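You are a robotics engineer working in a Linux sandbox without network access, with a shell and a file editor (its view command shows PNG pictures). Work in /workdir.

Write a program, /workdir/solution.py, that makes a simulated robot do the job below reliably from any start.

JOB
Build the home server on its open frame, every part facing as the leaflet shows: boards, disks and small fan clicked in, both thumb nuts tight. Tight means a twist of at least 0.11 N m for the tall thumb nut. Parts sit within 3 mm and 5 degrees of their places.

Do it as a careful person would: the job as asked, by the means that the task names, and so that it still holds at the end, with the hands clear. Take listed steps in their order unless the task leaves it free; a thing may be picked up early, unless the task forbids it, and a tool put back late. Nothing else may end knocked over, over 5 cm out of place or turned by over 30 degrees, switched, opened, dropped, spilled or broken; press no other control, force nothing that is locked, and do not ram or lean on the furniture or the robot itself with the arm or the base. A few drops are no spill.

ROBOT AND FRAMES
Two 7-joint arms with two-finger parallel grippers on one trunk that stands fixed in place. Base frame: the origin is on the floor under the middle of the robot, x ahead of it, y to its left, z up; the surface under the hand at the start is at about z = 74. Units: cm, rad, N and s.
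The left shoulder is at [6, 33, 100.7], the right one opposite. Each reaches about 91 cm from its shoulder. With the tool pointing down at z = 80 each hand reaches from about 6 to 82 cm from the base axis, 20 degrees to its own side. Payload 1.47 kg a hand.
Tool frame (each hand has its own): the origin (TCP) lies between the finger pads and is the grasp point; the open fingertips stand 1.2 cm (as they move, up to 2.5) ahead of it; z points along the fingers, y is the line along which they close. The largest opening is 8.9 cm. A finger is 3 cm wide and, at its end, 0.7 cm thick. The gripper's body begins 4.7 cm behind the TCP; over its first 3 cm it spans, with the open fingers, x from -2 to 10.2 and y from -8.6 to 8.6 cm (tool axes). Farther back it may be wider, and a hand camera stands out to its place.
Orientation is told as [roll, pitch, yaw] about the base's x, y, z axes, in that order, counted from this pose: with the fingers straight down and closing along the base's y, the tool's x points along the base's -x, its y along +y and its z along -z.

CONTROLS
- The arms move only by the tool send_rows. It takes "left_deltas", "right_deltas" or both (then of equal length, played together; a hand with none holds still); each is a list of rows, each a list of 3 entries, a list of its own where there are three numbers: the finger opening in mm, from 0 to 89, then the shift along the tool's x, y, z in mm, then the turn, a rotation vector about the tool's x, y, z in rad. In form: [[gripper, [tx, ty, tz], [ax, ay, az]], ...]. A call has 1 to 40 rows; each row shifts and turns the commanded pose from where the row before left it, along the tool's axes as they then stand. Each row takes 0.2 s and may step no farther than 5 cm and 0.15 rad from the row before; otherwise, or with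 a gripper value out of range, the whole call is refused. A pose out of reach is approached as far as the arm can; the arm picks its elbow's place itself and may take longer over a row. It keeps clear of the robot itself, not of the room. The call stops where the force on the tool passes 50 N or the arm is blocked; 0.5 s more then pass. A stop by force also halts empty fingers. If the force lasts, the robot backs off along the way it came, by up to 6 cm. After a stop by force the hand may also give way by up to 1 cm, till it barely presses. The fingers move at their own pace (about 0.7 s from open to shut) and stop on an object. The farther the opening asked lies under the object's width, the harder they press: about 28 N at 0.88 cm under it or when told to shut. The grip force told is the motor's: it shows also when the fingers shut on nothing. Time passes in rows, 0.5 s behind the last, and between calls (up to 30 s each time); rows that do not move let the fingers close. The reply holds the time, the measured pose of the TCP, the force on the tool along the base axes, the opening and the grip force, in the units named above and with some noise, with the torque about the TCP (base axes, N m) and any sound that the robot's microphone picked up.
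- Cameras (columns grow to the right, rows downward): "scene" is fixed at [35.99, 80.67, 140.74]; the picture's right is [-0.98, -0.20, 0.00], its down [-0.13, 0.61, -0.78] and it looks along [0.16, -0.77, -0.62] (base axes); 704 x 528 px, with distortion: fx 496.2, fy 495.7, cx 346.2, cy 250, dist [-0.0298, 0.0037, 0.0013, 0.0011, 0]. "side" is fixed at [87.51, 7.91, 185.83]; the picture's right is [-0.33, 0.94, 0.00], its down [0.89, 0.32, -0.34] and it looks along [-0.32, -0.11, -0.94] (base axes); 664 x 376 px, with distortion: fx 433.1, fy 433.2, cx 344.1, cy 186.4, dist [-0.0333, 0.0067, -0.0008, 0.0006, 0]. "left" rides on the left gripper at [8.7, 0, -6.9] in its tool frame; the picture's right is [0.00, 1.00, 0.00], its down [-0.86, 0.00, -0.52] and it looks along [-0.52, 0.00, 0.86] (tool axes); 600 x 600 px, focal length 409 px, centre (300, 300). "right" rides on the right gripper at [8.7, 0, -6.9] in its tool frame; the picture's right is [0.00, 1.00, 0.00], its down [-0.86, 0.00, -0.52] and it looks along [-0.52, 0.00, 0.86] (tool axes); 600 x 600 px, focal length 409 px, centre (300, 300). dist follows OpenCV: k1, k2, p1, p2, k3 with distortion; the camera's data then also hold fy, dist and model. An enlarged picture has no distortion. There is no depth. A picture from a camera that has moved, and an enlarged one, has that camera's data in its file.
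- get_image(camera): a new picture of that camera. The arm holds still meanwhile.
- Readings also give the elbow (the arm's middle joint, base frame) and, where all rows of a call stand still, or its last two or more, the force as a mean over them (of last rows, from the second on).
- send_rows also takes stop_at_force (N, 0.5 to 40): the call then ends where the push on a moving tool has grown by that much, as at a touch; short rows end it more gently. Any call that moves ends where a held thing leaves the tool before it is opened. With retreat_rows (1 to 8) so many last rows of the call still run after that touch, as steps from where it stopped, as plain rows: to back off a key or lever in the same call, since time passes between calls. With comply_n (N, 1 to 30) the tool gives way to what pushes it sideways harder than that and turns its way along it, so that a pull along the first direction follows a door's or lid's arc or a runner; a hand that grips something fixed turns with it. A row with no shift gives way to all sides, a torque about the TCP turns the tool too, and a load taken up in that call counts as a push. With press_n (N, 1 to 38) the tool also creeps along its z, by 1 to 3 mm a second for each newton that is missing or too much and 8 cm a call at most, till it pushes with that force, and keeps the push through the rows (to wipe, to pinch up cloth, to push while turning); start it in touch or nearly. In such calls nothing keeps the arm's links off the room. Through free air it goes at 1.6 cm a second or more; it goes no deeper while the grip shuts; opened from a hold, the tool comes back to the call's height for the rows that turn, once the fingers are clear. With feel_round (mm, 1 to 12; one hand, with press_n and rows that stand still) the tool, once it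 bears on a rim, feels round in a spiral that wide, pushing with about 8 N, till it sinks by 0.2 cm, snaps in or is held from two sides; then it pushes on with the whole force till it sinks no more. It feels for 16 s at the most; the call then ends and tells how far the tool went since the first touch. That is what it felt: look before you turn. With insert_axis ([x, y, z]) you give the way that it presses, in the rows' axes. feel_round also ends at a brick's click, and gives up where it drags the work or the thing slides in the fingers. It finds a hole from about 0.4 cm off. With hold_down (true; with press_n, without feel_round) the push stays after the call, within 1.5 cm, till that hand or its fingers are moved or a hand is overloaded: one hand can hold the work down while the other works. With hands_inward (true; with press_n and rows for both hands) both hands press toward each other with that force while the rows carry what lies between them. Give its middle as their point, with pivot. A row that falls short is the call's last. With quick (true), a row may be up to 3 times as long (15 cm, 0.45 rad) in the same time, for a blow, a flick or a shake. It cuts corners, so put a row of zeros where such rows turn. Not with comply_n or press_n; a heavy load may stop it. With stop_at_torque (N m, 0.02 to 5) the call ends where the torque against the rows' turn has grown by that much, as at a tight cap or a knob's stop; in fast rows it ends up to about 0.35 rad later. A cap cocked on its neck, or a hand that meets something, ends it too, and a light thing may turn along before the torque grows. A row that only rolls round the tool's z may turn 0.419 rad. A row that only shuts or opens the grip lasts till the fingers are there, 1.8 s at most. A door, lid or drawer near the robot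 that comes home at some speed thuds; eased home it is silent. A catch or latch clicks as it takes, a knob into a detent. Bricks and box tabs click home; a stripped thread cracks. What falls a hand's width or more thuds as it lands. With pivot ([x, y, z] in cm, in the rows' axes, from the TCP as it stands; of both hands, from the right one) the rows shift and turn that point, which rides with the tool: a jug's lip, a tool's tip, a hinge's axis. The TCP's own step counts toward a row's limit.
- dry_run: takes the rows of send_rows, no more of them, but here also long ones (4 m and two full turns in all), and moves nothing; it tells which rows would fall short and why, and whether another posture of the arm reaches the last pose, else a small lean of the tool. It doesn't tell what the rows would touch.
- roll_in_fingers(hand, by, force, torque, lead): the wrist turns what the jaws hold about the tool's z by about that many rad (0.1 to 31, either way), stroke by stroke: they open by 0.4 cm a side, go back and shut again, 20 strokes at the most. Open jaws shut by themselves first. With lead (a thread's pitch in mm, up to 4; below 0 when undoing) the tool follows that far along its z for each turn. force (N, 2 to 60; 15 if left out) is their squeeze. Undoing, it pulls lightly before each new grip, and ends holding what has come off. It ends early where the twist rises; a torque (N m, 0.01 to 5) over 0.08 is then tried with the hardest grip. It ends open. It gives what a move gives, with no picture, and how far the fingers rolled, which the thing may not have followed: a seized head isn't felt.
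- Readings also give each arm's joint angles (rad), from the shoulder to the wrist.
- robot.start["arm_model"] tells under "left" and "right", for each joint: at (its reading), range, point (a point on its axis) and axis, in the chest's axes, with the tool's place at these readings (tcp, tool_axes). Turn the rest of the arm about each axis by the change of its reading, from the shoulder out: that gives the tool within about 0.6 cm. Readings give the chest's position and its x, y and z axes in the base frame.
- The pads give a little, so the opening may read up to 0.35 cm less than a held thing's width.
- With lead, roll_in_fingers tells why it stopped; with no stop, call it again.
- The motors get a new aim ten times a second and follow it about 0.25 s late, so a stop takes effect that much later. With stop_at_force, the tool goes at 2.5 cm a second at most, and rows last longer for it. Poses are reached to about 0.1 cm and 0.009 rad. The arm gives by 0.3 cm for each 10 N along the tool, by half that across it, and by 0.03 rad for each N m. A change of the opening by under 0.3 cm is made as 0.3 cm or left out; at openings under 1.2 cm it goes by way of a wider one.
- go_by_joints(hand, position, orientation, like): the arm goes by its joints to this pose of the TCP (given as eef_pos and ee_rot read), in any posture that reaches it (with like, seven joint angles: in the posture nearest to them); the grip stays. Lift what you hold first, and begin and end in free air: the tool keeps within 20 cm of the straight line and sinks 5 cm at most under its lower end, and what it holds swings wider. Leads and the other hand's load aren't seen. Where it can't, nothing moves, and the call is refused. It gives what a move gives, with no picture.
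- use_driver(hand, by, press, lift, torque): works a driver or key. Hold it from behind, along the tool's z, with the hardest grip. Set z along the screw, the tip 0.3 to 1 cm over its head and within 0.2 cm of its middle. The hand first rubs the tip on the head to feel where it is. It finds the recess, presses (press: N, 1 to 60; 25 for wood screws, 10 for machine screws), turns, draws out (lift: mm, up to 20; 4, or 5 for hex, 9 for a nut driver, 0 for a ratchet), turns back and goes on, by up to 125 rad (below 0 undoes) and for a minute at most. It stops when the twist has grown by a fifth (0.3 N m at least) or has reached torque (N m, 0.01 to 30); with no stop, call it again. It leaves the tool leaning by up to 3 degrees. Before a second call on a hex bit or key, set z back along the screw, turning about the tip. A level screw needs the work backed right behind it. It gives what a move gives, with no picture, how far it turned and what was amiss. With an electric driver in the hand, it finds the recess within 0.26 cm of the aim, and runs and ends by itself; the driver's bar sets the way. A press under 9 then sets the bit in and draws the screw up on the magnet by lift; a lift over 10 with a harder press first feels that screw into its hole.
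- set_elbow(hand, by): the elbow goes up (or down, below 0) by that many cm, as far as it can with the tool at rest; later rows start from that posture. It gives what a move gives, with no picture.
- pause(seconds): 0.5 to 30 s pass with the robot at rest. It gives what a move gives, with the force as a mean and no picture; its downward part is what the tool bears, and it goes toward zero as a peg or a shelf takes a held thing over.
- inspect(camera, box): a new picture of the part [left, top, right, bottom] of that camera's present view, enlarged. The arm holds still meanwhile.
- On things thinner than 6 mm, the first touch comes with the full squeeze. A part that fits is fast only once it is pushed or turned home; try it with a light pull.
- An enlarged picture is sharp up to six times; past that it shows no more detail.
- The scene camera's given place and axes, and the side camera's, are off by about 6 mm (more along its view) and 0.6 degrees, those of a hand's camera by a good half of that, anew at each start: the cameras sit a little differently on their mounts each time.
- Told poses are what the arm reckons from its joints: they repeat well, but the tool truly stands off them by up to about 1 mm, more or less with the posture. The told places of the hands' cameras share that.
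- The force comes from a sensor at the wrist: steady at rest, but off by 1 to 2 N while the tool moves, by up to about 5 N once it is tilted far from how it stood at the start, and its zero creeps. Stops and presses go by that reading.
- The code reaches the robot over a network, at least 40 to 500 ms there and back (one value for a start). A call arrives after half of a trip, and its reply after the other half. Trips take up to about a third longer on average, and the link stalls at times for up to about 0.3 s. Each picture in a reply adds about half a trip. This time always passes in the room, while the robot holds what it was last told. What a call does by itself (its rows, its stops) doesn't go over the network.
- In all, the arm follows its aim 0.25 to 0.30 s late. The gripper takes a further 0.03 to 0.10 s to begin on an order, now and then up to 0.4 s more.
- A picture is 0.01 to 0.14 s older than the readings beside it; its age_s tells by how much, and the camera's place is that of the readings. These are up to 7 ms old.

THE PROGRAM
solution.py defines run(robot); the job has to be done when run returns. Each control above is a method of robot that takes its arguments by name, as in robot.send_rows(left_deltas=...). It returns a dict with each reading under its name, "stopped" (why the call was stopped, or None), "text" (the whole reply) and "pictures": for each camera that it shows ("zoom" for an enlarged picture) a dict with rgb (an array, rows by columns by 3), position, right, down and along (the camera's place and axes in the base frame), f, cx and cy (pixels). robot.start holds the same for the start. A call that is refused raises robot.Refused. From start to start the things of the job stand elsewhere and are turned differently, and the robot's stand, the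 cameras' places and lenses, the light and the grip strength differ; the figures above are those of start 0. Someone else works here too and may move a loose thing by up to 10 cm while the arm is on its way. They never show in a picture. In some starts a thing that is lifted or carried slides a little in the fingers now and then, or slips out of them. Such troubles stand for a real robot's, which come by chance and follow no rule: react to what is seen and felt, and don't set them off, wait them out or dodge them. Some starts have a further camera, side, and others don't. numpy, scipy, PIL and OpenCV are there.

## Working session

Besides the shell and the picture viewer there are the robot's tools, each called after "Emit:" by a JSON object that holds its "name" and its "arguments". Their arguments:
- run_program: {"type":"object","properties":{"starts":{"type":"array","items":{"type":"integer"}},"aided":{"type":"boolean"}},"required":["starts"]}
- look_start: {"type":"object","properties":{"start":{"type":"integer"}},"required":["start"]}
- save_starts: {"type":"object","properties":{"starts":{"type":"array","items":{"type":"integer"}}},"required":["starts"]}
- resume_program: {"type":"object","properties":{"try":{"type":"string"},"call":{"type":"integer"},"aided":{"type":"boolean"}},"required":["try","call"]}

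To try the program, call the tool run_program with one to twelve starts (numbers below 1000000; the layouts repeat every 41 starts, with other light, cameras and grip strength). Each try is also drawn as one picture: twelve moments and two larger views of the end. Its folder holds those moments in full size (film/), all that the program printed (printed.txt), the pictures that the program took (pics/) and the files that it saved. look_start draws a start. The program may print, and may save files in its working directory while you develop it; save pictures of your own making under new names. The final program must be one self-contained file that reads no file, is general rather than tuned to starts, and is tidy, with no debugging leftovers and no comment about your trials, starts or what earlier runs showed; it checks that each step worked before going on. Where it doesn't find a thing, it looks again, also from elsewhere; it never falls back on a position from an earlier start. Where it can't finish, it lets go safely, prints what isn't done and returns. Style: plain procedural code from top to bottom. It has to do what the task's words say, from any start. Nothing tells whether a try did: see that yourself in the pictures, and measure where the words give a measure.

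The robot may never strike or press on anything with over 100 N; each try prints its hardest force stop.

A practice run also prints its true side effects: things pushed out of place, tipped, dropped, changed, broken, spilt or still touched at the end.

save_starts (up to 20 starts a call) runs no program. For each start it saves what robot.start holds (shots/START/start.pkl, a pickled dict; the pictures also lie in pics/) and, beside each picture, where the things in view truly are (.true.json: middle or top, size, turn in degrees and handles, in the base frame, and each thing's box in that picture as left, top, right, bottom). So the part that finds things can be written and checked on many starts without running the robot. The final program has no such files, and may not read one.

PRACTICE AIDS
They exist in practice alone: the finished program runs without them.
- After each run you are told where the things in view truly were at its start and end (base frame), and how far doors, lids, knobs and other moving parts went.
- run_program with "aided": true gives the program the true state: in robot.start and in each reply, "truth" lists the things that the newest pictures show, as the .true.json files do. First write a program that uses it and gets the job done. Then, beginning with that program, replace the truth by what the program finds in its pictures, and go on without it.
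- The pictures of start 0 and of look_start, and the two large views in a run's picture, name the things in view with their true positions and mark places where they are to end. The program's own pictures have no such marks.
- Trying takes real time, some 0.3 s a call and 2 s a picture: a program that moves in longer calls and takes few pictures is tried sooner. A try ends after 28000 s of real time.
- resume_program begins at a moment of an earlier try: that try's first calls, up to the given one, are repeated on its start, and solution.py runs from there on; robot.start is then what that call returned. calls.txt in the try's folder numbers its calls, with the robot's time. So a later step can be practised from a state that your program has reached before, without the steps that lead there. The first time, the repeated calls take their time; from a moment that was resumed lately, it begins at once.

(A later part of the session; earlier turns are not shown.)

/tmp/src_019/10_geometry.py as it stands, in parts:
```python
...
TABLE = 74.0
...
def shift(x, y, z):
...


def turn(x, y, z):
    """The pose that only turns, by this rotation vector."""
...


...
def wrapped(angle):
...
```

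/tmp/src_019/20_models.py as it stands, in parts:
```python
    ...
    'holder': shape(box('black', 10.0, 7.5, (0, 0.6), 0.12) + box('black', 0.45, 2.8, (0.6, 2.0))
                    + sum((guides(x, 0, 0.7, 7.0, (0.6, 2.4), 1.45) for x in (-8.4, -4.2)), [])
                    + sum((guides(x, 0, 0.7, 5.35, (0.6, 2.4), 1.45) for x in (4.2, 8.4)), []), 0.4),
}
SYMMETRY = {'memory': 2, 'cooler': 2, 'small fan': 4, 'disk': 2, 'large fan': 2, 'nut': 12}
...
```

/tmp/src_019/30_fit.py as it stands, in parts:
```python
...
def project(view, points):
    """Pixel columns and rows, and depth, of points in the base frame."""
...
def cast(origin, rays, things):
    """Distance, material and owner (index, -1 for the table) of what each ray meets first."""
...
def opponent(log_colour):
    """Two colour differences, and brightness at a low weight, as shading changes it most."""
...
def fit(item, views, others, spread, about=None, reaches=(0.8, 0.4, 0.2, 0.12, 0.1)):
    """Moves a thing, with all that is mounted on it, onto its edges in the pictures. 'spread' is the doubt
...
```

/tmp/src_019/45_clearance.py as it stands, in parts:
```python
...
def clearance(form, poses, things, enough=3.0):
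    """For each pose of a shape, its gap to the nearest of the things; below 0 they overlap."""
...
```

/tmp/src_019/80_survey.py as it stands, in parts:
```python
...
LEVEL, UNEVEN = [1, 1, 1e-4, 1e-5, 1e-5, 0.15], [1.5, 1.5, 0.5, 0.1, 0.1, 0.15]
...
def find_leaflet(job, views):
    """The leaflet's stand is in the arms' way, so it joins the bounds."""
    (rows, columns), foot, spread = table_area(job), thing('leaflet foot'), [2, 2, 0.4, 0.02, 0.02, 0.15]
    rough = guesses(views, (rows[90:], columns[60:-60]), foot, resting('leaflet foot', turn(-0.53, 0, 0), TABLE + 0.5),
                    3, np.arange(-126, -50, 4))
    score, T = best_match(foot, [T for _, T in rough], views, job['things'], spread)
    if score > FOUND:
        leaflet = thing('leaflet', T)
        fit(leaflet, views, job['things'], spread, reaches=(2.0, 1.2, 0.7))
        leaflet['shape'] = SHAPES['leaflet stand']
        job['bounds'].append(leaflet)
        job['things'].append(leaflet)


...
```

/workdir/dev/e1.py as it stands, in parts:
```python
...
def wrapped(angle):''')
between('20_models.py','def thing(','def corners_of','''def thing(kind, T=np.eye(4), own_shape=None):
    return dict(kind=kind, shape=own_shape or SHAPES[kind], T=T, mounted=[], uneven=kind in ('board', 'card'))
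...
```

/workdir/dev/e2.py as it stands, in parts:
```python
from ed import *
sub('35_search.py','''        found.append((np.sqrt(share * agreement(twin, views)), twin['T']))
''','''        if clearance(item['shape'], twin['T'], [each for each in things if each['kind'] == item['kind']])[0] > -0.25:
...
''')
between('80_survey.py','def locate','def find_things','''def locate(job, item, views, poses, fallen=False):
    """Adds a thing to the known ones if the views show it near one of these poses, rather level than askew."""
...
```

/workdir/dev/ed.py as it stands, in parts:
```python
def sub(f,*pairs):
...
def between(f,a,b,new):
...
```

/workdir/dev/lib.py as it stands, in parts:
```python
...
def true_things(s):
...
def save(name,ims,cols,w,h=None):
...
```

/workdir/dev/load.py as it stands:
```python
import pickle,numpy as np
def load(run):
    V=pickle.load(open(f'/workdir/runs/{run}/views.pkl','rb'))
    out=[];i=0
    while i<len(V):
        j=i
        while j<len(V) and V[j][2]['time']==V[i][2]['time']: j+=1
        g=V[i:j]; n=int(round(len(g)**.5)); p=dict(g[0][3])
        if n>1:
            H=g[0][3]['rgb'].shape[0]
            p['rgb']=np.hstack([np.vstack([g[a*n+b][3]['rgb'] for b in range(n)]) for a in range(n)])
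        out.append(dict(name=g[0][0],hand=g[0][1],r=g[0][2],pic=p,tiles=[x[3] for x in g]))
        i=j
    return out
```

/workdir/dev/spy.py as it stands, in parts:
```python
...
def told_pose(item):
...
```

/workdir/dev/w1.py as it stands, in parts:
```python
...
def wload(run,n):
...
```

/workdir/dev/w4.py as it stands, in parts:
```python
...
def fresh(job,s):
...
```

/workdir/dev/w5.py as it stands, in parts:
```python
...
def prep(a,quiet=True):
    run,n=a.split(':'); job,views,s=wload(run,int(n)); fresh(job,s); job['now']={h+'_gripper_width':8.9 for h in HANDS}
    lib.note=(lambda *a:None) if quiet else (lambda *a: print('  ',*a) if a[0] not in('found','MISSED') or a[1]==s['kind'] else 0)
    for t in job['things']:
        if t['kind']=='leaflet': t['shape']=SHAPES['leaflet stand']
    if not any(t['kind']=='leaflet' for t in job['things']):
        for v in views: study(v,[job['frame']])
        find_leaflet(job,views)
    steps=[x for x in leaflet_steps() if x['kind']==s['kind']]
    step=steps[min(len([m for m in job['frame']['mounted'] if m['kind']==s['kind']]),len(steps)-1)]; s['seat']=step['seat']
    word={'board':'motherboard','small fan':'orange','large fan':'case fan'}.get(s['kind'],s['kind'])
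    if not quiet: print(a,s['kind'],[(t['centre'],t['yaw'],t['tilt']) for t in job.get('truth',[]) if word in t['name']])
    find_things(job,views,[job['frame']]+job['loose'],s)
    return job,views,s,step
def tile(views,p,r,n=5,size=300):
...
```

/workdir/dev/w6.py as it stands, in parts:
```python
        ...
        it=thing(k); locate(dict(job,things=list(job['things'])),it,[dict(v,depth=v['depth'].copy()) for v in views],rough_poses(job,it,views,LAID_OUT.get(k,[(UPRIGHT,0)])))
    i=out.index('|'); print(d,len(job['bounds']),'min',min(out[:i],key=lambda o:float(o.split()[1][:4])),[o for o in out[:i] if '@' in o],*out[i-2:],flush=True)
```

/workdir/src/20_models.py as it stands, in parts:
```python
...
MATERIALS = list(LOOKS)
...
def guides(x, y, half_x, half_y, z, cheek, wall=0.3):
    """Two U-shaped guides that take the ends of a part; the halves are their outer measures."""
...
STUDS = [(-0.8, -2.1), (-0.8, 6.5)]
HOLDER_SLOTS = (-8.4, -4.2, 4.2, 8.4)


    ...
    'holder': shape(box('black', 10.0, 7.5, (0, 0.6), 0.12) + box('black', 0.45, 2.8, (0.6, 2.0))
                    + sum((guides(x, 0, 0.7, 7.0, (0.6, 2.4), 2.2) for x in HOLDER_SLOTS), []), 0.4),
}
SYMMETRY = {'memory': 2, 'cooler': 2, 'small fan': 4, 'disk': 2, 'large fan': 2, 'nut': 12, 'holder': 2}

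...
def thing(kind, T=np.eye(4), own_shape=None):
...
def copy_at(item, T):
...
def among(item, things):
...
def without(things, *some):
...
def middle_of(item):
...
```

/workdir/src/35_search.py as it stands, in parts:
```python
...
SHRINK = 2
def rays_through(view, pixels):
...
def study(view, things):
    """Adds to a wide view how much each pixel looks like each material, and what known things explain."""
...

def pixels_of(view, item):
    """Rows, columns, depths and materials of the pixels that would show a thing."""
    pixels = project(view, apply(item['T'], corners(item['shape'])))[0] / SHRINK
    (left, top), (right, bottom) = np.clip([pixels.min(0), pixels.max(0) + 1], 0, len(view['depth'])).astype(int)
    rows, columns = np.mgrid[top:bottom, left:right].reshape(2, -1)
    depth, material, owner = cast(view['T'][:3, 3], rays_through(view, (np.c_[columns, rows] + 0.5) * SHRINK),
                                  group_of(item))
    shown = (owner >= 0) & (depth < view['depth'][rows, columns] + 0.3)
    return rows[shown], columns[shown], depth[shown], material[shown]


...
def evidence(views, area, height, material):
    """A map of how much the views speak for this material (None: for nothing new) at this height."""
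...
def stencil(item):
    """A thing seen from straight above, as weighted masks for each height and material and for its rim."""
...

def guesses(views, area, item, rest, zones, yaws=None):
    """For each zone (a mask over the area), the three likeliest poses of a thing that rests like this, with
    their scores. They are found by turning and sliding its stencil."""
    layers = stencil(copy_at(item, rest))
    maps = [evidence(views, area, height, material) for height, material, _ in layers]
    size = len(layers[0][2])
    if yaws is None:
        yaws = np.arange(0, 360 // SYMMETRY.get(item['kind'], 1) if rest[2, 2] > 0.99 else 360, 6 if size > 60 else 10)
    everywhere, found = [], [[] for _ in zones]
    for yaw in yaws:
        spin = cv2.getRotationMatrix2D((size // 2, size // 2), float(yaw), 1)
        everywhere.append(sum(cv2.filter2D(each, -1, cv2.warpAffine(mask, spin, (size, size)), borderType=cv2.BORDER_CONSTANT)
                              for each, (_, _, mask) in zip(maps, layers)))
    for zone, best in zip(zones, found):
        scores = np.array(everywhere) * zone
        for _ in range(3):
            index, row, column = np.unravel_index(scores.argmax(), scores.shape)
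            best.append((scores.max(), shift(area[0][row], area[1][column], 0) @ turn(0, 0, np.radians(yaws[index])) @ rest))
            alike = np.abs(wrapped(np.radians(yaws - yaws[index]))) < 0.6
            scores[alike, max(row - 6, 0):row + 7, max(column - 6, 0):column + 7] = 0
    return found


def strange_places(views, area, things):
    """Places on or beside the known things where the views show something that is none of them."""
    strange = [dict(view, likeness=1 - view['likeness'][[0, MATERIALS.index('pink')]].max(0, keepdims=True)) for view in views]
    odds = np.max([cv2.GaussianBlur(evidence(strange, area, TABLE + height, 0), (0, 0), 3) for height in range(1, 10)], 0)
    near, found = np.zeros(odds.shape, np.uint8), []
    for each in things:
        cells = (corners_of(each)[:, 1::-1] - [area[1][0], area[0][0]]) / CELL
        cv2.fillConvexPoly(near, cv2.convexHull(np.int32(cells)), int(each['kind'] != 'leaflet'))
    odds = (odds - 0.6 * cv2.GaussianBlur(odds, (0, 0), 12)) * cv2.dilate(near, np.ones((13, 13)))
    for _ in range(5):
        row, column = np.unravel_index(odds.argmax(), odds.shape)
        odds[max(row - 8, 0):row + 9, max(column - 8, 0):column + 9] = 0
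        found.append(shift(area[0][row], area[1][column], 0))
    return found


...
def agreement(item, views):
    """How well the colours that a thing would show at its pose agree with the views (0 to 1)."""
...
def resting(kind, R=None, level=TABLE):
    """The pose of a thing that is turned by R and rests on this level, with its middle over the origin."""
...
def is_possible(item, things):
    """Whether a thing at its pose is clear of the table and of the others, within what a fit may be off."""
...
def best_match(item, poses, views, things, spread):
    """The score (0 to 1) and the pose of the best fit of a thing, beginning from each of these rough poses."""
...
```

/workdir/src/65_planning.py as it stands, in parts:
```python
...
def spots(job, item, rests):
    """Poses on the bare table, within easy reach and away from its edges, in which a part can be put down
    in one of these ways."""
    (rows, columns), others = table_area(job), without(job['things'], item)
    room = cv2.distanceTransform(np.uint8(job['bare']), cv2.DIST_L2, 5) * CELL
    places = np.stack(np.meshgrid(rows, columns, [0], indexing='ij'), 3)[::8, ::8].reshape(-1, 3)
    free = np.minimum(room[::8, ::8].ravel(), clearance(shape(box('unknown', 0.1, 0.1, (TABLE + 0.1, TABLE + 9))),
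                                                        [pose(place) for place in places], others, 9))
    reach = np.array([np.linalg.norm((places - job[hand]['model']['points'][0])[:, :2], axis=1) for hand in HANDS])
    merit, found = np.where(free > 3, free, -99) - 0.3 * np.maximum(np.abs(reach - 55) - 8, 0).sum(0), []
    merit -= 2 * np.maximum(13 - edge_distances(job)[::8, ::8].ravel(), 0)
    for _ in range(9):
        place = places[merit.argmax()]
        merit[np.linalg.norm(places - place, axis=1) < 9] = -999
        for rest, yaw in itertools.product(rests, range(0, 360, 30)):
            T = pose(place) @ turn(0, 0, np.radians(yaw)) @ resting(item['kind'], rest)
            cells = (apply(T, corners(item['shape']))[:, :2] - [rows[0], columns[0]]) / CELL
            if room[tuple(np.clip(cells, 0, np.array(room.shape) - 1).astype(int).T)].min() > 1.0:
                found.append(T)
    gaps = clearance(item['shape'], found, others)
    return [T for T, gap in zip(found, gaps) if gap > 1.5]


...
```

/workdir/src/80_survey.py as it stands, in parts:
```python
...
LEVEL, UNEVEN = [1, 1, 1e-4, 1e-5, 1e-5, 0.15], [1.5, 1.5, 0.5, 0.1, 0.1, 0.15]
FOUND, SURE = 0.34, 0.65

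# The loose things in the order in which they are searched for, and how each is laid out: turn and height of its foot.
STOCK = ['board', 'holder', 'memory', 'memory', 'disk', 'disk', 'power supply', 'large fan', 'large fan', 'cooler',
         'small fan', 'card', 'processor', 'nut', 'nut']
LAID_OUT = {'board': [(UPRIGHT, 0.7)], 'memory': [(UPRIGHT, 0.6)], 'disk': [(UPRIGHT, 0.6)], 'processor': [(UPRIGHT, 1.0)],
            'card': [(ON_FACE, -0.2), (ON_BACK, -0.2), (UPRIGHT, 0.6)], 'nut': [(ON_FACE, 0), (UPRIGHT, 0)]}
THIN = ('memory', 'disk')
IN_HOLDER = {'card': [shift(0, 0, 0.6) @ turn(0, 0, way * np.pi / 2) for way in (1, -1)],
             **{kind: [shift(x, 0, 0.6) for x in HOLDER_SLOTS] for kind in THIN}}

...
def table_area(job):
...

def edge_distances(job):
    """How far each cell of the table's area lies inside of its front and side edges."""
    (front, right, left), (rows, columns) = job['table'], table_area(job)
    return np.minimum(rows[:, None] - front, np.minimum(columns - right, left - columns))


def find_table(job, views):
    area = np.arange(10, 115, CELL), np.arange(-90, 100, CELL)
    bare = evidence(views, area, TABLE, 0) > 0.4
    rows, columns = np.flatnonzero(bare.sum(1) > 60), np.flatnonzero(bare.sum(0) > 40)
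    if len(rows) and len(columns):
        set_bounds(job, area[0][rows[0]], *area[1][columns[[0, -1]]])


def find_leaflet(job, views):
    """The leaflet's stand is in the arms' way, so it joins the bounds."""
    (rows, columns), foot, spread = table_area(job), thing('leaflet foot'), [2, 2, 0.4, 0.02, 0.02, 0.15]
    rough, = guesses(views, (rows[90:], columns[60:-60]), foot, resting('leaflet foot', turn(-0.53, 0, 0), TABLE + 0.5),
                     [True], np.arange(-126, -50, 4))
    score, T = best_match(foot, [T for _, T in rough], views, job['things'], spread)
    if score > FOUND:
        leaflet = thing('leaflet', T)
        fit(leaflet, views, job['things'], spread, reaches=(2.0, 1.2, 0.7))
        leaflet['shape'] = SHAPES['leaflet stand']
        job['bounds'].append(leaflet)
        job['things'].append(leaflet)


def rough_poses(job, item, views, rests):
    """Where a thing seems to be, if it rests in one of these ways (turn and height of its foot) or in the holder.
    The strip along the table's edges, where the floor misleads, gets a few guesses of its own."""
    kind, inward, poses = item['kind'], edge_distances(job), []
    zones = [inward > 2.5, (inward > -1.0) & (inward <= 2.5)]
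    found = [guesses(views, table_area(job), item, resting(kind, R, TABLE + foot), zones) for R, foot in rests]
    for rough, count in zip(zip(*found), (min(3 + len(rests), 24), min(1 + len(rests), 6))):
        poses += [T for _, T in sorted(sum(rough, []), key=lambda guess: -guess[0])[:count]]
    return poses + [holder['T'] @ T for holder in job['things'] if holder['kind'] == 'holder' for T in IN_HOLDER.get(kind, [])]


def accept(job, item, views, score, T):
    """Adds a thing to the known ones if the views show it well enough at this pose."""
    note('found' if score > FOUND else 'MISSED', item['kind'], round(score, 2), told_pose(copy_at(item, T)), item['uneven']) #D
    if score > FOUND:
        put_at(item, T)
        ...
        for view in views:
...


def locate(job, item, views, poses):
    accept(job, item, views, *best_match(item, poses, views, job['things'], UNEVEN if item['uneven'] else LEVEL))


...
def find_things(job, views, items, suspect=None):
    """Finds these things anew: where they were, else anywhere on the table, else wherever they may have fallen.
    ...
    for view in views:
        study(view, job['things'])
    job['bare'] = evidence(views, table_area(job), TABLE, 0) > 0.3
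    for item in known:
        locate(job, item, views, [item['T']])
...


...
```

```bash
cd /workdir/dev && pkill -f w6.py; python3 - <<'E'
from ed import *
between('35_search.py','def guesses(','def strange_places','''def guesses(views, area, item, rest, yaws=None):
    """The three likeliest poses of a thing that rests like this, with their scores, found by turning and
    sliding its stencil."""
    layers = stencil(copy_at(item, rest))
    maps = [evidence(views, area, height, material) for height, material, _ in layers]
    size = len(layers[0][2])
    if yaws is None:
        yaws = np.arange(0, 360 // SYMMETRY.get(item['kind'], 1) if rest[2, 2] > 0.99 else 360, 6 if size > 60 else 10)
    scores = []
    for yaw in yaws:
        spin = cv2.getRotationMatrix2D((size // 2, size // 2), float(yaw), 1)
        scores.append(sum(cv2.filter2D(each, -1, cv2.warpAffine(mask, spin, (size, size)), borderType=cv2.BORDER_CONSTANT)
                          for each, (_, _, mask) in zip(maps, layers)))
    scores, found = np.array(scores), []
    for _ in range(3):
        index, row, column = np.unravel_index(scores.argmax(), scores.shape)
        found.append((scores.max(), shift(area[0][row], area[1][column], 0) @ turn(0, 0, np.radians(yaws[index])) @ rest))
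        alike = np.abs(wrapped(np.radians(yaws - yaws[index]))) < 0.6
        scores[alike, max(row - 6, 0):row + 7, max(column - 6, 0):column + 7] = 0
    return found


''')
sub('35_search.py','''def pixels_of(''','''def discount_room(view, table):
    """What a view shows beyond the table's edges (front, right, left) counts as explained."""
    pixels = (np.indices(view['depth'].shape)[::-1].reshape(2, -1).T + 0.5) * SHRINK
    eye, rays = view['T'][:3, 3], rays_through(view, pixels)
    x, y, _ = (eye + rays * cast(eye, rays, [])[0][:, None]).T
    view['explained'][inside_edges(table, x, y).reshape(view['depth'].shape) < 0.4] = 1


def inside_edges(table, x, y):
    front, right, left = table
    return np.minimum(x - front, np.minimum(y - right, left - y))


def pixels_of(''')
between('80_survey.py','def edge_distances','def find_table','')
sub('65_planning.py',"edge_distances(job)[::8, ::8].ravel()","inside_edges(job['table'], places[:, 0], places[:, 1])")
sub('80_survey.py',"""    rough, = guesses(views, (rows[90:], columns[60:-60]), foot, resting('leaflet foot', turn(-0.53, 0, 0), TABLE + 0.5),
                     [True], np.arange(-126, -50, 4))
""","""    rough = guesses(views, (rows[90:], columns[60:-60]), foot, resting('leaflet foot', turn(-0.53, 0, 0), TABLE + 0.5),
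                    np.arange(-126, -50, 4))
""",
"""        study(view, job['things'])
    job['bare']""","""        study(view, job['things'])
        discount_room(view, job['table'])
    job['bare']""")
between('80_survey.py','def rough_poses','def accept','''def rough_poses(job, item, views, rests):
    """Where a thing seems to be, if it rests in one of these ways (turn and height of its foot) or in the holder."""
    kind = item['kind']
    rough = sum((guesses(views, table_area(job), item, resting(kind, R, TABLE + foot)) for R, foot in rests), [])
    rough = [T for _, T in sorted(rough, key=lambda guess: -guess[0])[:min(3 + len(rests), 24)]]
    return rough + [holder['T'] @ T for holder in job['things'] if holder['kind'] == 'holder' for T in IN_HOLDER.get(kind, [])]


''')
sub('/workdir/dev/w6.py',"[o for o in out[:i] if '@' in o]","[o for o in out[:i] if '@' in o or 'card' in o]")
E
export OMP_NUM_THREADS=1 OPENBLAS_NUM_THREADS=1
(timeout 570 python3 w6.py 019_start24 019_start25 019_start28 019_start0 019_start4 019_start17 018_start1 018_start2 018_start6 017_start3 017_start5 017_start7 > /tmp/w6a.txt 2>&1 &) ; timeout 570 python3 w6.py 019_start11 019_start21 019_start19 019_start22 019_start27 019_start29 018_start9 018_start14 018_start15 017_start8 017_start10 017_start12; cat /tmp/w6a.txt
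```

```text
019_start11 4 min disk 0.55 ['card 0.76'] nut 0.80 nut 0.76 | nut 0.30@54,5 proc 0.18@62,20 smal 0.00@0,0 card 0.17@36,-18 larg 0.07@60,-21
019_start21 4 min disk 0.50 ['card 0.83'] nut 0.75 nut 0.73 | nut 0.32@56,-1 proc 0.20@64,18 smal 0.00@0,0 card 0.00@-0,0 larg 0.00@0,0
019_start19 4 min disk 0.55 ['card 0.78'] nut 0.73 nut 0.71 | nut 0.30@52,-4 proc 0.21@53,25 smal 0.00@0,0 card 0.16@47,-22 larg 0.08@76,-24
019_start22 4 min disk 0.57 ['card 0.71'] nut 0.74 nut 0.73 | nut 0.32@38,-27 proc 0.17@64,25 smal 0.00@0,0 card 0.18@42,-26 larg 0.07@55,-21
019_start27 4 min disk 0.58 ['card 0.80'] nut 0.74 nut 0.72 | nut 0.36@49,-7 proc 0.21@66,20 smal 0.00@0,0 card 0.03@94,-11 larg 0.05@57,-23
019_start29 4 min disk 0.52 ['hold 0.65@46,-25', 'card 0.74'] nut 0.73 nut 0.72 | nut 0.28@69,-0 proc 0.18@70,6 smal 0.00@0,0 card 0.18@46,-24 larg 0.10@56,-29
018_start9 4 min disk 0.51 ['card 0.76'] nut 0.77 nut 0.70 | nut 0.19@45,-32 proc 0.20@59,39 smal 0.00@0,0 card 0.15@47,-24 larg 0.17@57,-30
018_start14 4 min disk 0.54 ['card 0.83'] nut 0.73 nut 0.66 | nut 0.31@70,2 proc 0.14@78,20 smal 0.00@0,0 card 0.16@51,-24 larg 0.13@100,-4
018_start15 4 min disk 0.51 ['card 0.82'] nut 0.74 nut 0.72 | nut 0.31@66,23 proc 0.23@46,25 smal 0.00@0,0 card 0.18@44,-27 larg 0.00@0,0
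017_start8 4 min card 0.30 ['hold 0.61@43,-20', 'card 0.30'] nut 0.77 nut 0.74 | nut 0.34@52,-22 proc 0.22@51,15 smal 0.00@0,0 card 0.30 larg 0.00@0,0
017_start10 4 min disk 0.53 ['hold 0.66@52,-25', 'card 0.75'] nut 0.77 nut 0.73 | nut 0.28@79,4 proc 0.17@78,9 smal 0.00@0,0 card 0.12@51,-25 larg 0.10@99,-5
017_start12 4 min disk 0.54 ['card 0.81'] nut 0.74 nut 0.71 | nut 0.25@59,-4 proc 0.14@49,-4 smal 0.00@0,0 card 0.16@46,-19 larg 0.08@57,-20
019_start24 4 min disk 0.52 ['hold 0.72@40,-41', 'card 0.69'] nut 0.73 nut 0.70 | nut 0.35@60,14 proc 0.19@55,28 smal 0.37@44,-41 card 0.19@51,-31 larg 0.05@88,-3
019_start25 4 min disk 0.53 ['card 0.66'] nut 0.76 nut 0.68 | nut 0.26@59,11 proc 0.26@57,-17 smal 0.00@0,0 card 0.21@54,-25 larg 0.07@87,4
019_start28 4 min card 0.40 ['card 0.40'] nut 0.70 nut 0.68 | nut 0.33@50,4 proc 0.44@66,42 smal 0.37@47,-24 card 0.03@94,-9 larg 0.00@0,0
019_start0 4 min disk 0.49 ['card 0.80'] nut 0.74 nut 0.70 | nut 0.29@51,-10 proc 0.30@65,26 smal 0.00@0,0 card 0.22@54,-31 larg 0.00@0,0
019_start4 4 min disk 0.54 ['card 0.78'] nut 0.74 nut 0.69 | nut 0.20@70,6 proc 0.17@79,21 smal 0.39@51,-18 card 0.17@49,-17 larg 0.17@60,-17
019_start17 4 min disk 0.54 ['card 0.78'] nut 0.84 nut 0.74 | nut 0.26@66,-8 proc 0.18@51,-19 smal 0.00@0,0 card 0.03@94,-14 larg 0.09@73,-30
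018_start1 4 min disk 0.51 ['card 0.79'] nut 0.73 nut 0.63 | nut 0.26@49,2 proc 0.29@67,43 smal 0.00@0,0 card 0.16@47,-23 larg 0.06@56,-22
018_start2 4 min disk 0.52 ['card 0.84'] nut 0.76 nut 0.76 | nut 0.36@53,-43 proc 0.17@75,6 smal 0.00@0,0 card 0.04@103,-14 larg 0.15@65,-37
018_start6 4 min disk 0.55 ['card 0.81'] nut 0.75 nut 0.72 | nut 0.23@66,19 proc 0.18@67,23 smal 0.00@0,0 card 0.16@41,-19 larg 0.00@0,0
017_start3 4 min disk 0.54 ['hold 0.68@39,-21', 'card 0.77'] nut 0.74 nut 0.73 | nut 0.25@36,-30 proc 0.21@53,54 smal 0.00@0,0 card 0.16@39,-20 larg 0.00@0,0
017_start5 4 min disk 0.52 ['card 0.75'] nut 0.74 nut 0.74 | nut 0.23@59,2 proc 0.23@57,39 smal 0.00@0,0 card 0.14@35,-25 larg 0.06@63,-23
017_start7 4 min disk 0.48 ['card 0.69'] nut 0.75 nut 0.72 | nut 0.39@60,21 proc 0.00@0,0 smal 0.00@0,0 card 0.19@37,-35 larg 0.06@87,-1
```

```bash
cd /workdir/runs && grep -h " card " 017_start8/log.txt 019_start28/log.txt | cut -c1-150; cd ../dev; python3 - <<'E'
import sys; sys.path.insert(0,'/workdir/dev')
from w4 import *
import lib
ims=[]
for d in ['017_start8','019_start28']:
    n=int(sorted(glob.glob(f'/workdir/runs/{d}/w[0-9]*.pkl'))[0].split('/w')[-1][:-4])
    job,views,_=wload(d,n); fresh(job,None); job['things']=[job['frame']]; job['bounds']=job['bounds'][:3]
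    lib.note=lambda *a:0
    job['loose']=[t for t in job['loose'] if t['kind'] in('holder','memory','disk')]
    find_things(job,views,job['loose']); H=job['loose'][0]
    for T in IN_HOLDER['card']:
        it=thing('card',H['T']@T); sh=fit(it,views,job['things'],UNEVEN,reaches=(1.6,1,.6,.4)); print(d,told_pose(it),sh,it['seen'],agreement(it,views),is_possible(it,job['things']),clearance(it['shape'],it['T'],job['things']))
        it=thing('card',H['T']@T); sh=fit(it,views,job['things'],LEVEL,reaches=(.8,.5,.35)); print('  lev',told_pose(it),sh,it['seen'],agreement(it,views),is_possible(it,job['things']))
    print([told_pose(w) for w in true_things(int(d.split('start')[1])) if w['kind']=='card'])
    for i,v in enumerate(views):
        px,dd=project(v,middle_of(it)); s=int(8*v['f']/dd)
        if np.all(px>0) and np.all(px<600):
            im=np.pad(v['rgb'],((300,300),(300,300),(0,0))); x,y=px.astype(int)+300
            ims.append((str(i),cv2.resize(im[y-s:y+s,x-s:x+s],(300,300),interpolation=cv2.INTER_CUBIC)))
save('a',ims,5,300)
E
```

```text
51 105 found card 0.63 8 [ 50.79 -25.37  75.34] yaw -114.3 tilt 81.4 True
347 950 plan card 8.4 ('right', array([ 0., -1.,  0.]), array([-2.4 ,  1.74,  2.8 ]), 5.6, array([ 66.7 , -22.25,  74.9 ]), array([0., 1., 0.]))
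352 966 see card 0.93 282 1 [ 50.93 -25.41  75.32] yaw -113.3 tilt 81.1 moved (0.16 0.02 -0.04 | 0.8 -0.0 1.0)
357 974 grip card 5.6 5.6
358 974 in hand card 192 (0.02 -0.02 -0.03 | 0.1 -0.3 0.7) 5.6
361 980 in hand card 202 (0.01 -0.00 -0.01 | 0.0 -0.4 0.1) 5.6
363 984 down card (0.02 0.03 0.15 | 0.1 0.1 0.1) [ 0.1  0.2 -0.8]
365 988 plan card 10.0 ('right', array([-0.5 , -0.87, -0.  ]), array([0.15, 2.25, 2.8 ]), 5.6, array([41.34, -4.65, 78.6 ]), array([1., 0., 0.]))
367 990 see card 0.91 263 1 [ 63.35 -22.37  74.9 ] yaw -89.5 tilt 89.7 moved (-0.07 -0.16 -0.02 | 1.0 0.2 0.4)
370 997 grip card 5.6 5.6
371 997 in hand card 154 (0.02 -0.04 0.06 | -0.2 -0.9 0.5) 5.6
378 1010 in hand card 150 (-0.09 0.01 0.04 | -0.1 0.8 0.4) 5.6
380 1014 down card (0.07 -0.01 0.25 | 0.1 0.1 -0.2) [ 1.5  0.7 -0.9]
382 1018 plan card 2.6 ('left', array([-0.87, -0.  , -0.5 ]), array([3.36, 0.  , 4.22]), 1.2, array([69.48, 11.95, 75.86]), array([0., 0., 1.]))
387 1030 see card 0.94 206 1 [44.3  -3.02 78.55] yaw -52.7 tilt 90.0 moved (0.01 0.03 0.00 | 0.0 0.0 -0.6)
392 1040 grip card 1.24 1.2
393 1040 in hand card 117 (-0.05 0.01 -0.00 | -0.1 -0.0 -0.0) 1.2
399 1050 in hand card 116 (0.06 -0.00 -0.00 | 0.0 0.1 0.0) 1.2
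402 1054 in hand card 116 (-0.07 0.01 -0.00 | -0.0 -0.2 -0.0) 1.2
57 105 found card 0.4 [ 42.17 -23.27  78.09] yaw -11.5 tilt 0.9 True
99 209 found card 0.38 [ 42.2  -23.24  77.95] yaw -11.9 tilt 2.0 True
273 516 found card 0.4 [ 42.21 -23.16  78.06] yaw -11.4 tilt 1.5 True
433 1079 plan card 2.3 ('right', array([ 0.26, -0.  , -0.97]), array([1.37, 0.  , 6.42]), 1.2, array([67.06,  5.  , 75.86]), array([ 0., -0.,  1.]))
437 1090 see card 0.91 109 1 [ 42.12 -23.11  77.96] yaw -11.8 tilt 1.1 moved (-0.08 0.07 -0.10 | 0.4 -0.1 -0.4)
442 1098 grip card 1.24 1.2
443 1098 in hand card 96 (-0.02 -0.01 0.03 | 0.1 -0.3 -0.2) 1.2
449 1111 in hand card 104 (0.00 0.01 0.00 | 0.1 0.0 0.1) 1.2
452 1114 in hand card 110 (-0.01 -0.01 0.00 | 0.1 -0.0 0.0) 1.2
017_start8 [ 43.693 -20.063  76.542] yaw 165.2 tilt 5.6 0.15384615384615385 559 0.11588700830213979 False [-1.081]
  lev [ 43.149 -19.966  77.9  ] yaw 171.3 tilt 0.0 0.15135135135135136 555 0.10273876464979641 True
017_start8 [ 43.083 -19.296  77.443] yaw -4.7 tilt 7.9 0.21064814814814814 432 0.11131606570700234 True [-0.797]
  lev [ 42.906 -20.33   77.9  ] yaw -13.8 tilt 0.0 0.109375 448 0.1099500418829717 True
['[ 51.  -25.3  75.2] yaw -114.0 tilt 90.0']
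019_start28 [ 41.811 -23.323  78.283] yaw 163.8 tilt 5.8 0.38847583643122674 538 0.09208169795587863 True [-0.359]
  lev [ 42.917 -23.436  77.9  ] yaw 169.3 tilt 0.0 0.40421792618629176 569 0.16111567026191223 True
019_start28 [ 42.175 -23.273  78.089] yaw -11.5 tilt 1.0 0.7763157894736842 456 0.20975620988779242 True [-0.504]
  lev [ 42.184 -23.297  77.9  ] yaw -11.3 tilt 0.0 0.7755555555555556 450 0.20768046439404686 True
['[ 42.2 -23.2  77.9] yaw -12.0 tilt 0.0']
```

View /workdir/view/a.png

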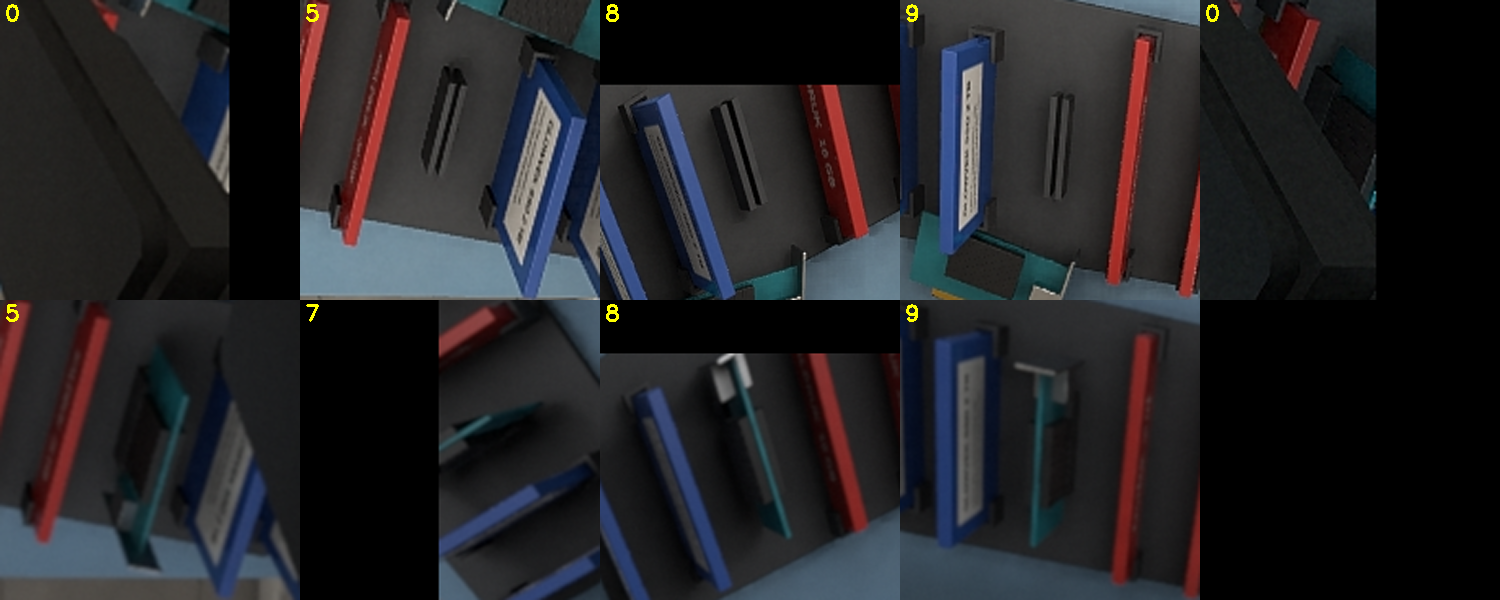

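```bash
cd /workdir/dev && python3 - <<'E'
from ed import *
sub('20_models.py',
"""                    + sum((guides(x, 0, 0.7, 7.0, (0.6, 2.4), 2.2) for x in HOLDER_SLOTS), []), 0.4),
""","""                    + sum((guides(x, 0, 0.7, 7.0, (0.6, 2.4), 1.45) for x in (-8.4, -4.2)), [])
                    + sum((guides(x, 0, 0.7, 5.35, (0.6, 2.4), 1.45) for x in (4.2, 8.4)), []), 0.4),
""","HOLDER_SLOTS = (-8.4, -4.2, 4.2, 8.4)\n","",", 'holder': 2}","}")
sub('80_survey.py',"""IN_HOLDER = {'card': [shift(0, 0, 0.6) @ turn(0, 0, way * np.pi / 2) for way in (1, -1)],
             **{kind: [shift(x, 0, 0.6) for x in HOLDER_SLOTS] for kind in THIN}}""",
"""IN_HOLDER = {'memory': [shift(-8.4, 0, 0.6), shift(-4.2, 0, 0.6)], 'disk': [shift(4.2, 0, 0.6), shift(8.4, 0, 0.6)],
             'card': [shift(0, 0, 0.6) @ turn(0, 0, way * np.pi / 2) for way in (1, -1)]}""",
"""    accept(job, item, views, *best_match(item, poses, views, job['things'], UNEVEN if item['uneven'] else LEVEL))
""",'''    """Fits a thing from these rough poses. The holder's ends are told apart by what stands in it."""
    score, T = best_match(item, poses, views, job['things'], UNEVEN if item['uneven'] else LEVEL)
    if item['kind'] == 'holder':
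        T = max(T, T @ turn(0, 0, np.pi),
                key=lambda way: sum(agreement(thing(kind, way @ slot), views) for kind in THIN for slot in IN_HOLDER[kind]))
    accept(job, item, views, score, T)
''')
E
python3 - <<'E'
import sys; sys.path.insert(0,'/workdir/dev')
from w4 import *
import lib
ims=[]
for d in ['017_start8','019_start28','017_start20','019_start24','019_start0','019_start22']:
    n=int(sorted(glob.glob(f'/workdir/runs/{d}/w[0-9]*.pkl'))[0].split('/w')[-1][:-4])
    job,views,_=wload(d,n); fresh(job,None); job['things']=[job['frame']]; job['bounds']=job['bounds'][:3]
    lib.note=lambda *a:print('  ',*a) if a[1] in('holder','card') else 0
    it=[t for t in job['loose'] if t['kind']=='card'][0]
    job['loose']=[t for t in job['loose'] if t['kind'] in('holder','memory','disk')]; print(d)
    find_things(job,views,job['loose']); H=job['loose'][0]
    S={}
    for v in views:
        r,c,_,m=pixels_of(v,it); col=opponent(cv2.resize(v['log'],(300,300),interpolation=cv2.INTER_AREA)); tab=np.median(col[v['likeness'][0]>.6],0)
        for k in set(m): S.setdefault(MATERIALS[k],[]).append(np.c_[col[r,c][m==k]-tab,v['likeness'][k,r,c][m==k],v['explained'][r,c][m==k]])
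    for k,a in S.items(): a=np.vstack(a); print('    ',k,len(a),np.median(a[:,:3],0),a[:,:3].std(0),a[:,3:].mean(0))
    locate(job,it,views,rough_poses(job,it,views,LAID_OUT['card']))
E
```

```text
017_start8
   found holder 0.65 [ 43.241 -20.319  75.2  ] yaw -101.2 tilt 0.0 False
   found card 0.63 [ 50.795 -25.367  75.339] yaw -114.3 tilt 81.4 True
019_start28
   found holder 0.7 [ 42.271 -23.171  75.2  ] yaw -101.9 tilt 0.0 False
   found card 0.4 [ 42.174 -23.272  78.092] yaw -11.5 tilt 1.0 True
017_start20
   found holder 0.71 [ 41.421 -33.596  75.2  ] yaw -96.9 tilt 0.0 False
   found card 0.39 [ 41.386 -33.703  77.899] yaw -7.1 tilt 0.9 True
019_start24
   found holder 0.72 [ 39.496 -40.698  75.2  ] yaw -85.7 tilt 0.0 False
   found card 0.69 [ 26.306 -37.337  74.673] yaw -95.4 tilt 91.8 True
019_start0
   found holder 0.7 [ 44.822 -33.642  75.2  ] yaw -89.1 tilt 0.0 False
   found card 0.8 [ 54.663 -55.919  74.708] yaw -150.7 tilt 90.8 True
019_start22
   found holder 0.72 [ 44.041 -19.527  75.2  ] yaw -111.5 tilt 0.0 False
   found card 0.71 [65.679 -6.515 74.705] yaw -109.0 tilt 91.4 True
```

```bash
cd /workdir/dev && python3 - <<'E'
import sys; sys.path.insert(0,'/workdir/dev')
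from w4 import *
import lib
for d in ['019_start28','017_start20','019_start0','019_start22']:
    n=int(sorted(glob.glob(f'/workdir/runs/{d}/w[0-9]*.pkl'))[0].split('/w')[-1][:-4])
    job,views,_=wload(d,n); fresh(job,None); job['things']=[job['frame']]; job['bounds']=job['bounds'][:3]
    lib.note=lambda *a:0
    it=[t for t in job['loose'] if t['kind']=='card'][0]
    job['loose']=[t for t in job['loose'] if t['kind'] in('holder','memory','disk')]; print(d)
    find_things(job,views,job['loose']); H=job['loose'][0]
    sc,it['T']=best_match(it,rough_poses(job,it,views,LAID_OUT['card']),views,job['things'],UNEVEN)
    S={}
    for v in views:
        r,c,_,m=pixels_of(v,it); col=opponent(cv2.resize(v['log'],(300,300),interpolation=cv2.INTER_AREA)); tab=np.median(col[v['likeness'][0]>.6],0)
        for k in set(m): S.setdefault(MATERIALS[k],[]).append(np.c_[col[r,c][m==k]-tab,v['likeness'][k,r,c][m==k],v['explained'][r,c][m==k]])
    for k,a in S.items(): a=np.vstack(a); print('    ',k,len(a),np.median(a[:,:3],0),a[:,:3].std(0),a[:,3:].mean(0))
E
```

```text
019_start28
     brass 5 [-0.114 -0.007 -0.799] [0.057 0.053 0.077] [0.    0.621]
     black 823 [ 0.135  0.157 -0.504] [0.125 0.09  0.223] [0.568 0.974]
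     teal 595 [-0.264 -0.104 -0.427] [0.162 0.106 0.227] [0.396 0.4  ]
     metal 342 [ 0.13   0.166 -0.286] [0.135 0.113 0.267] [0.438 0.763]
017_start20
     teal 388 [-0.379 -0.171 -0.479] [0.206 0.128 0.206] [0.343 0.475]
     brass 3 [ 0.156  0.226 -0.748] [0.187 0.153 0.316] [0.005 0.901]
     black 614 [ 0.144  0.185 -0.55 ] [0.146 0.103 0.228] [0.529 0.976]
     metal 359 [ 0.137  0.179 -0.396] [0.074 0.055 0.237] [0.391 0.886]
019_start0
     brass 159 [ 0.281  0.883 -0.17 ] [0.066 0.25  0.056] [0.823 0.   ]
     black 659 [ 0.153  0.21  -0.495] [0.121 0.096 0.128] [0.774 0.   ]
     teal 1106 [-0.407 -0.174 -0.255] [0.109 0.094 0.086] [0.829 0.   ]
     metal 362 [-0.004  0.007 -0.277] [0.13  0.127 0.184] [0.334 0.   ]
019_start22
     brass 308 [ 0.249  0.629 -0.084] [0.07  0.3   0.219] [0.612 0.   ]
     black 1162 [ 0.151  0.199 -0.389] [0.114 0.083 0.148] [0.625 0.   ]
     teal 1888 [-0.247 -0.091 -0.169] [0.183 0.132 0.129] [0.538 0.   ]
     metal 335 [0.119 0.173 0.004] [0.134 0.113 0.233] [0.564 0.   ]
```

```bash
cd /workdir/dev && python3 - <<'E'
from ed import *
sub('80_survey.py',"FOUND, SURE = 0.34, 0.65","FOUND, SURE = 0.3, 0.65")
E
cat > w7.py <<'E'
# all first re-searches after a drop in the given runs: found pose against the truth
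from w5 import *
import re
for d in sys.argv[1:]:
    L=open(f'/workdir/runs/{d}/log.txt').read().split('\n'); ws=sorted(int(f.split('/w')[-1][:-4]) for f in glob.glob(f'/workdir/runs/{d}/w[0-9]*.pkl'))
    for l in L:
        if ' DROP ' in l:
            n=[w for w in ws if w>int(l.split()[0])]
            if not n: continue
            try: job,views,s,step=prep(f'{d}:{n[0]}')
            except Exception as e: print(d,n[0],'ERR',repr(e)); continue
            word={'board':'motherboard','small fan':'orange','large fan':'case fan'}.get(s['kind'],s['kind'])
            tr=[t for t in job.get('truth',[]) if word in t['name']]
            e=min([(np.linalg.norm(middle_of(s)-t['centre']),t['centre'],t['tilt']) for t in tr] or [(99,0,0)])
            print(d[4:],n[0],s['kind'],'ok' if among(s,job['things']) and e[0]<1 else 'BAD %s %s'%(among(s,job['things']),e),told_pose(s) if e[0]>=1 else '',flush=True)
E
export OMP_NUM_THREADS=1 OPENBLAS_NUM_THREADS=1
(python3 w7.py 018_start22 018_start0 018_start1 018_start2 018_start6 018_start9 018_start11 018_start14 018_start15 018_start17 018_start19 018_start21 > /tmp/w7.txt 2>&1 &) ; timeout 570 python3 p7.py "range(20,55)"; cat /tmp/w7.txt
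```

```text
20 start6  14
21 start9  16
22 start10  PULL 16
23 start12  23
24 start13  PULL 7
25 start16  PULL 9
26 start18  card:R:R42/45:L30/60:L45/45@73,-30 13
27 start20  8
28 start23  8
29 start3  17
30 start4  12
31 start5  12
32 start7  12
33 start8  20
34 start1  7
35 start11  15
36 start14  13
37 start15  11
38 start19  20
39 start2  PULL card:dragr[-3.  0.]:R3/0:R30/60:R45/45@75,-57 22
40 start21  14
41 start22  9
42 start6  19
43 start9  8
44 start10  PULL 13
45 start12  8
46 start13  PULL 8
47 start16  PULL 11
48 start18  11
49 start20  7
50 start23  13
51 start3  15
52 start4  9
53 start5  9
54 start7  15
start22 161 memory ok 
start22 305 cooler ok 
start22 462 nut ok 
start22 591 card ok 
start22 940 disk ok 
start22 1123 large fan ok 
start0 136 processor BAD True (np.float64(37.031706020719014), [60.7, 2.0, 76.5], 0) [80.577 33.171 74.355] yaw -90.7 tilt 0.0
start0 403 disk ok 
```

```bash
cd /workdir/dev && export OMP_NUM_THREADS=1 OPENBLAS_NUM_THREADS=1; timeout 300 python3 w5.py 018_start0:136; grep -A22 "DROP" ../runs/018_start0/log.txt | head -30 | cut -c1-160; cat /tmp/w7.txt
```

```text
018_start0:136 processor [([60.7, 2.0, 76.5], -96.0, 0)]
      round 0.53 [80.468 33.198 74.537] yaw 92.2 tilt 3.4
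      round 0.53 [80.454 33.218 74.757] yaw 93.6 tilt 7.0
      level 0.53 askew 0.53 [0.39 0.39 0.51 0.53 0.51 0.51 0.39 0.39]
   found processor 0.51 [80.577 33.171 74.355] yaw -90.7 tilt 0.0 False
   t 46
98 217 DROP seat processor [60.81  2.08 79.96]
100 221 TROUBLE processor the processor slipped out of the fingers
136 290    TRUE ([60.7, 2.0, 76.5], -96.0, 0)
136 290 found frame 0.78 [60.15 -3.75 75.7 ] yaw -96.4 tilt 0.0 False
136 290 found holder 0.71 [ 44.86 -33.65  75.2 ] yaw -89.0 tilt 0.0 False
136 290 found memory 0.69 [ 44.72 -25.31  76.3 ] yaw 91.0 tilt 0.0 False
136 290 found memory 0.68 [ 44.8 -29.5  76.3] yaw 90.9 tilt 0.0 False
136 290 found disk 0.55 [ 45.06 -42.04  78.1 ] yaw -89.4 tilt 0.0 False
136 290 found disk 0.52 [ 44.95 -37.85  78.1 ] yaw 90.9 tilt 0.0 False
136 290 found power supply 0.81 [ 78.61 -30.68  78.08] yaw -126.3 tilt 0.0 False
136 290 found large fan 0.77 [ 59.12 -41.28  78.  ] yaw 81.0 tilt 0.0 False
136 290 found large fan 0.68 [ 55.69 -30.55  78.  ] yaw 86.4 tilt 0.0 False
136 290 found cooler 0.67 [46.03 41.12 75.77] yaw -18.0 tilt 0.0 False
136 290 found small fan 0.68 [34.97 34.83 74.71] yaw -28.8 tilt 0.0 False
136 290 found card 0.79 [ 54.71 -55.93  74.77] yaw -150.9 tilt 89.8 True
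136 290 found nut 0.65 [42.69  2.32 74.82] yaw -57.4 tilt 90.0 False
136 290 found nut 0.68 [80.39 -0.91 74.82] yaw 175.8 tilt 90.0 False
136 290    strange 82.3 -5.1
136 290    strange 81.4 -2.4
136 290    strange 29.5 34.2
136 290    strange 80.8 3.0
136 290    strange 81.4 0.3
136 290    level 0.53 askew 0.53 [0.39 0.39 0.51 0.53 0.51 0.51 0.39 0.39]
--
365 813 DROP lift disk [ 44.99 -42.05  85.09]
367 817 TROUBLE disk the disk slipped out of the fingers
403 880    TRUE ([44.9, -37.8, 78.1], -89.0, 0) ([45.1, -42.0, 78.1], -89.0, 0)
403 880 found frame 0.73 [60.16 -3.77 75.7 ] yaw -96.4 tilt 0.0 False
403 880 found holder 0.72 [ 44.85 -33.66  75.2 ] yaw -89.0 tilt 0.0 False
403 880 found disk 0.54 [ 44.91 -37.86  78.1 ] yaw 90.9 tilt 0.0 False
start22 161 memory ok 
start22 305 cooler ok 
start22 462 nut ok 
start22 591 card ok 
start22 940 disk ok 
start22 1123 large fan ok 
start0 136 processor BAD True (np.float64(37.031706020719014), [60.7, 2.0, 76.5], 0) [80.577 33.171 74.355] yaw -90.7 tilt 0.0
start0 403 disk ok 
start0 471 disk ok 
```

```bash
cd /workdir/dev && export OMP_NUM_THREADS=1 OPENBLAS_NUM_THREADS=1; python3 - <<'E'
from w5 import *
job,views,s,step=prep('018_start0:136')
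print([ (t['kind'],middle_of(t).round(1)) for t in job['things'] if t['kind'] in('leaflet','nut')])
job['things']=without(job['things'],s)
for v in views: study(v,job['things'])
it=thing('processor',job['frame']['T']@step['seat']); sh=fit(it,views,job['things'],LEVEL,reaches=(.8,.5,.35)); print(sh,agreement(it,views),is_possible(it,job['things']))
save('a',tile(views,middle_of(s),7)+tile(views,middle_of(it),7),5,300)
E
```

```text
[('nut', array([42.7,  2.3, 74.8])), ('nut', array([80.4, -0.9, 74.8]))]
0.9436997319034852 0.2600380809602379 True
```

View /workdir/view/a.png

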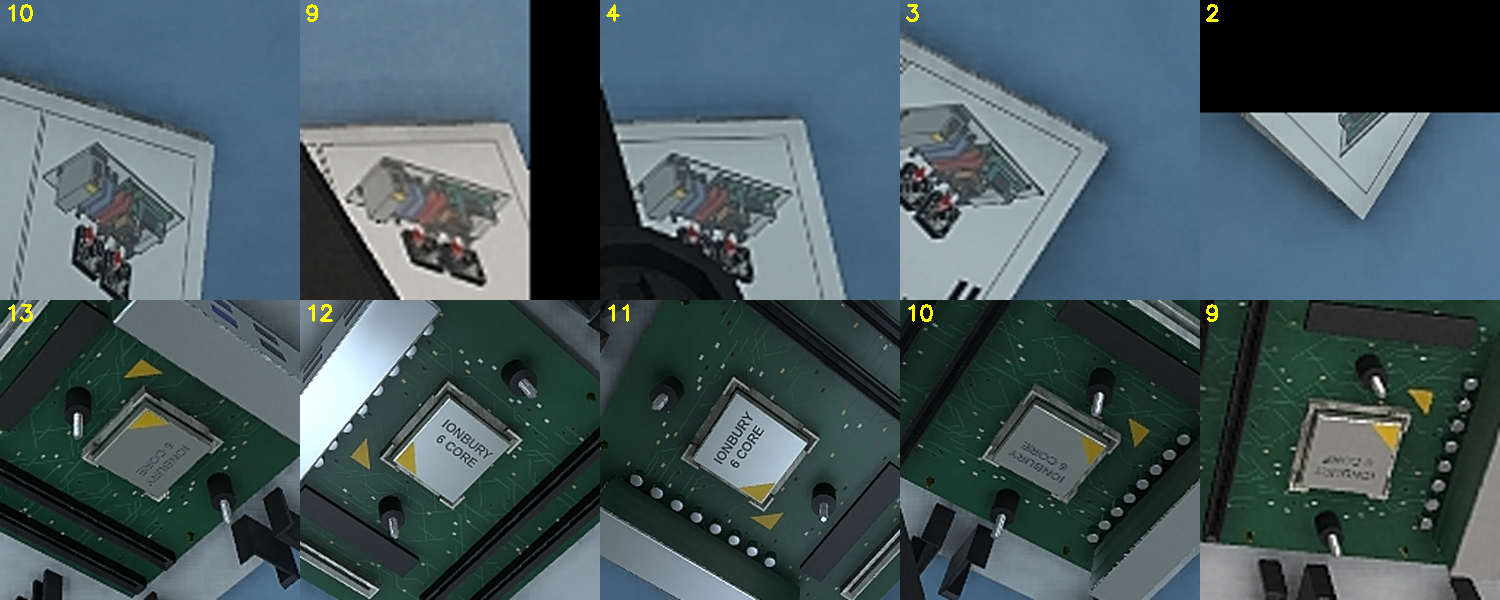

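```bash
sleep 500; cat /tmp/w7.txt | tail -n +9
```

```text
start0 471 disk ok 
start0 545 power supply ok 
start1 165 memory ok 
start1 436 nut ok 
start1 506 small fan ok 
start1 681 disk ok 
start1 779 large fan ok 
start1 861 large fan ok 
start2 198 memory ok 
start2 368 nut ok 
start2 646 disk ok 
start2 715 disk ok 
start2 813 large fan ok 
start2 897 large fan ok 
start6 138 processor ok 
start6 281 cooler BAD True (99, 0, 0) [41.542 38.316 76.575] yaw 71.2 tilt 180.0
```

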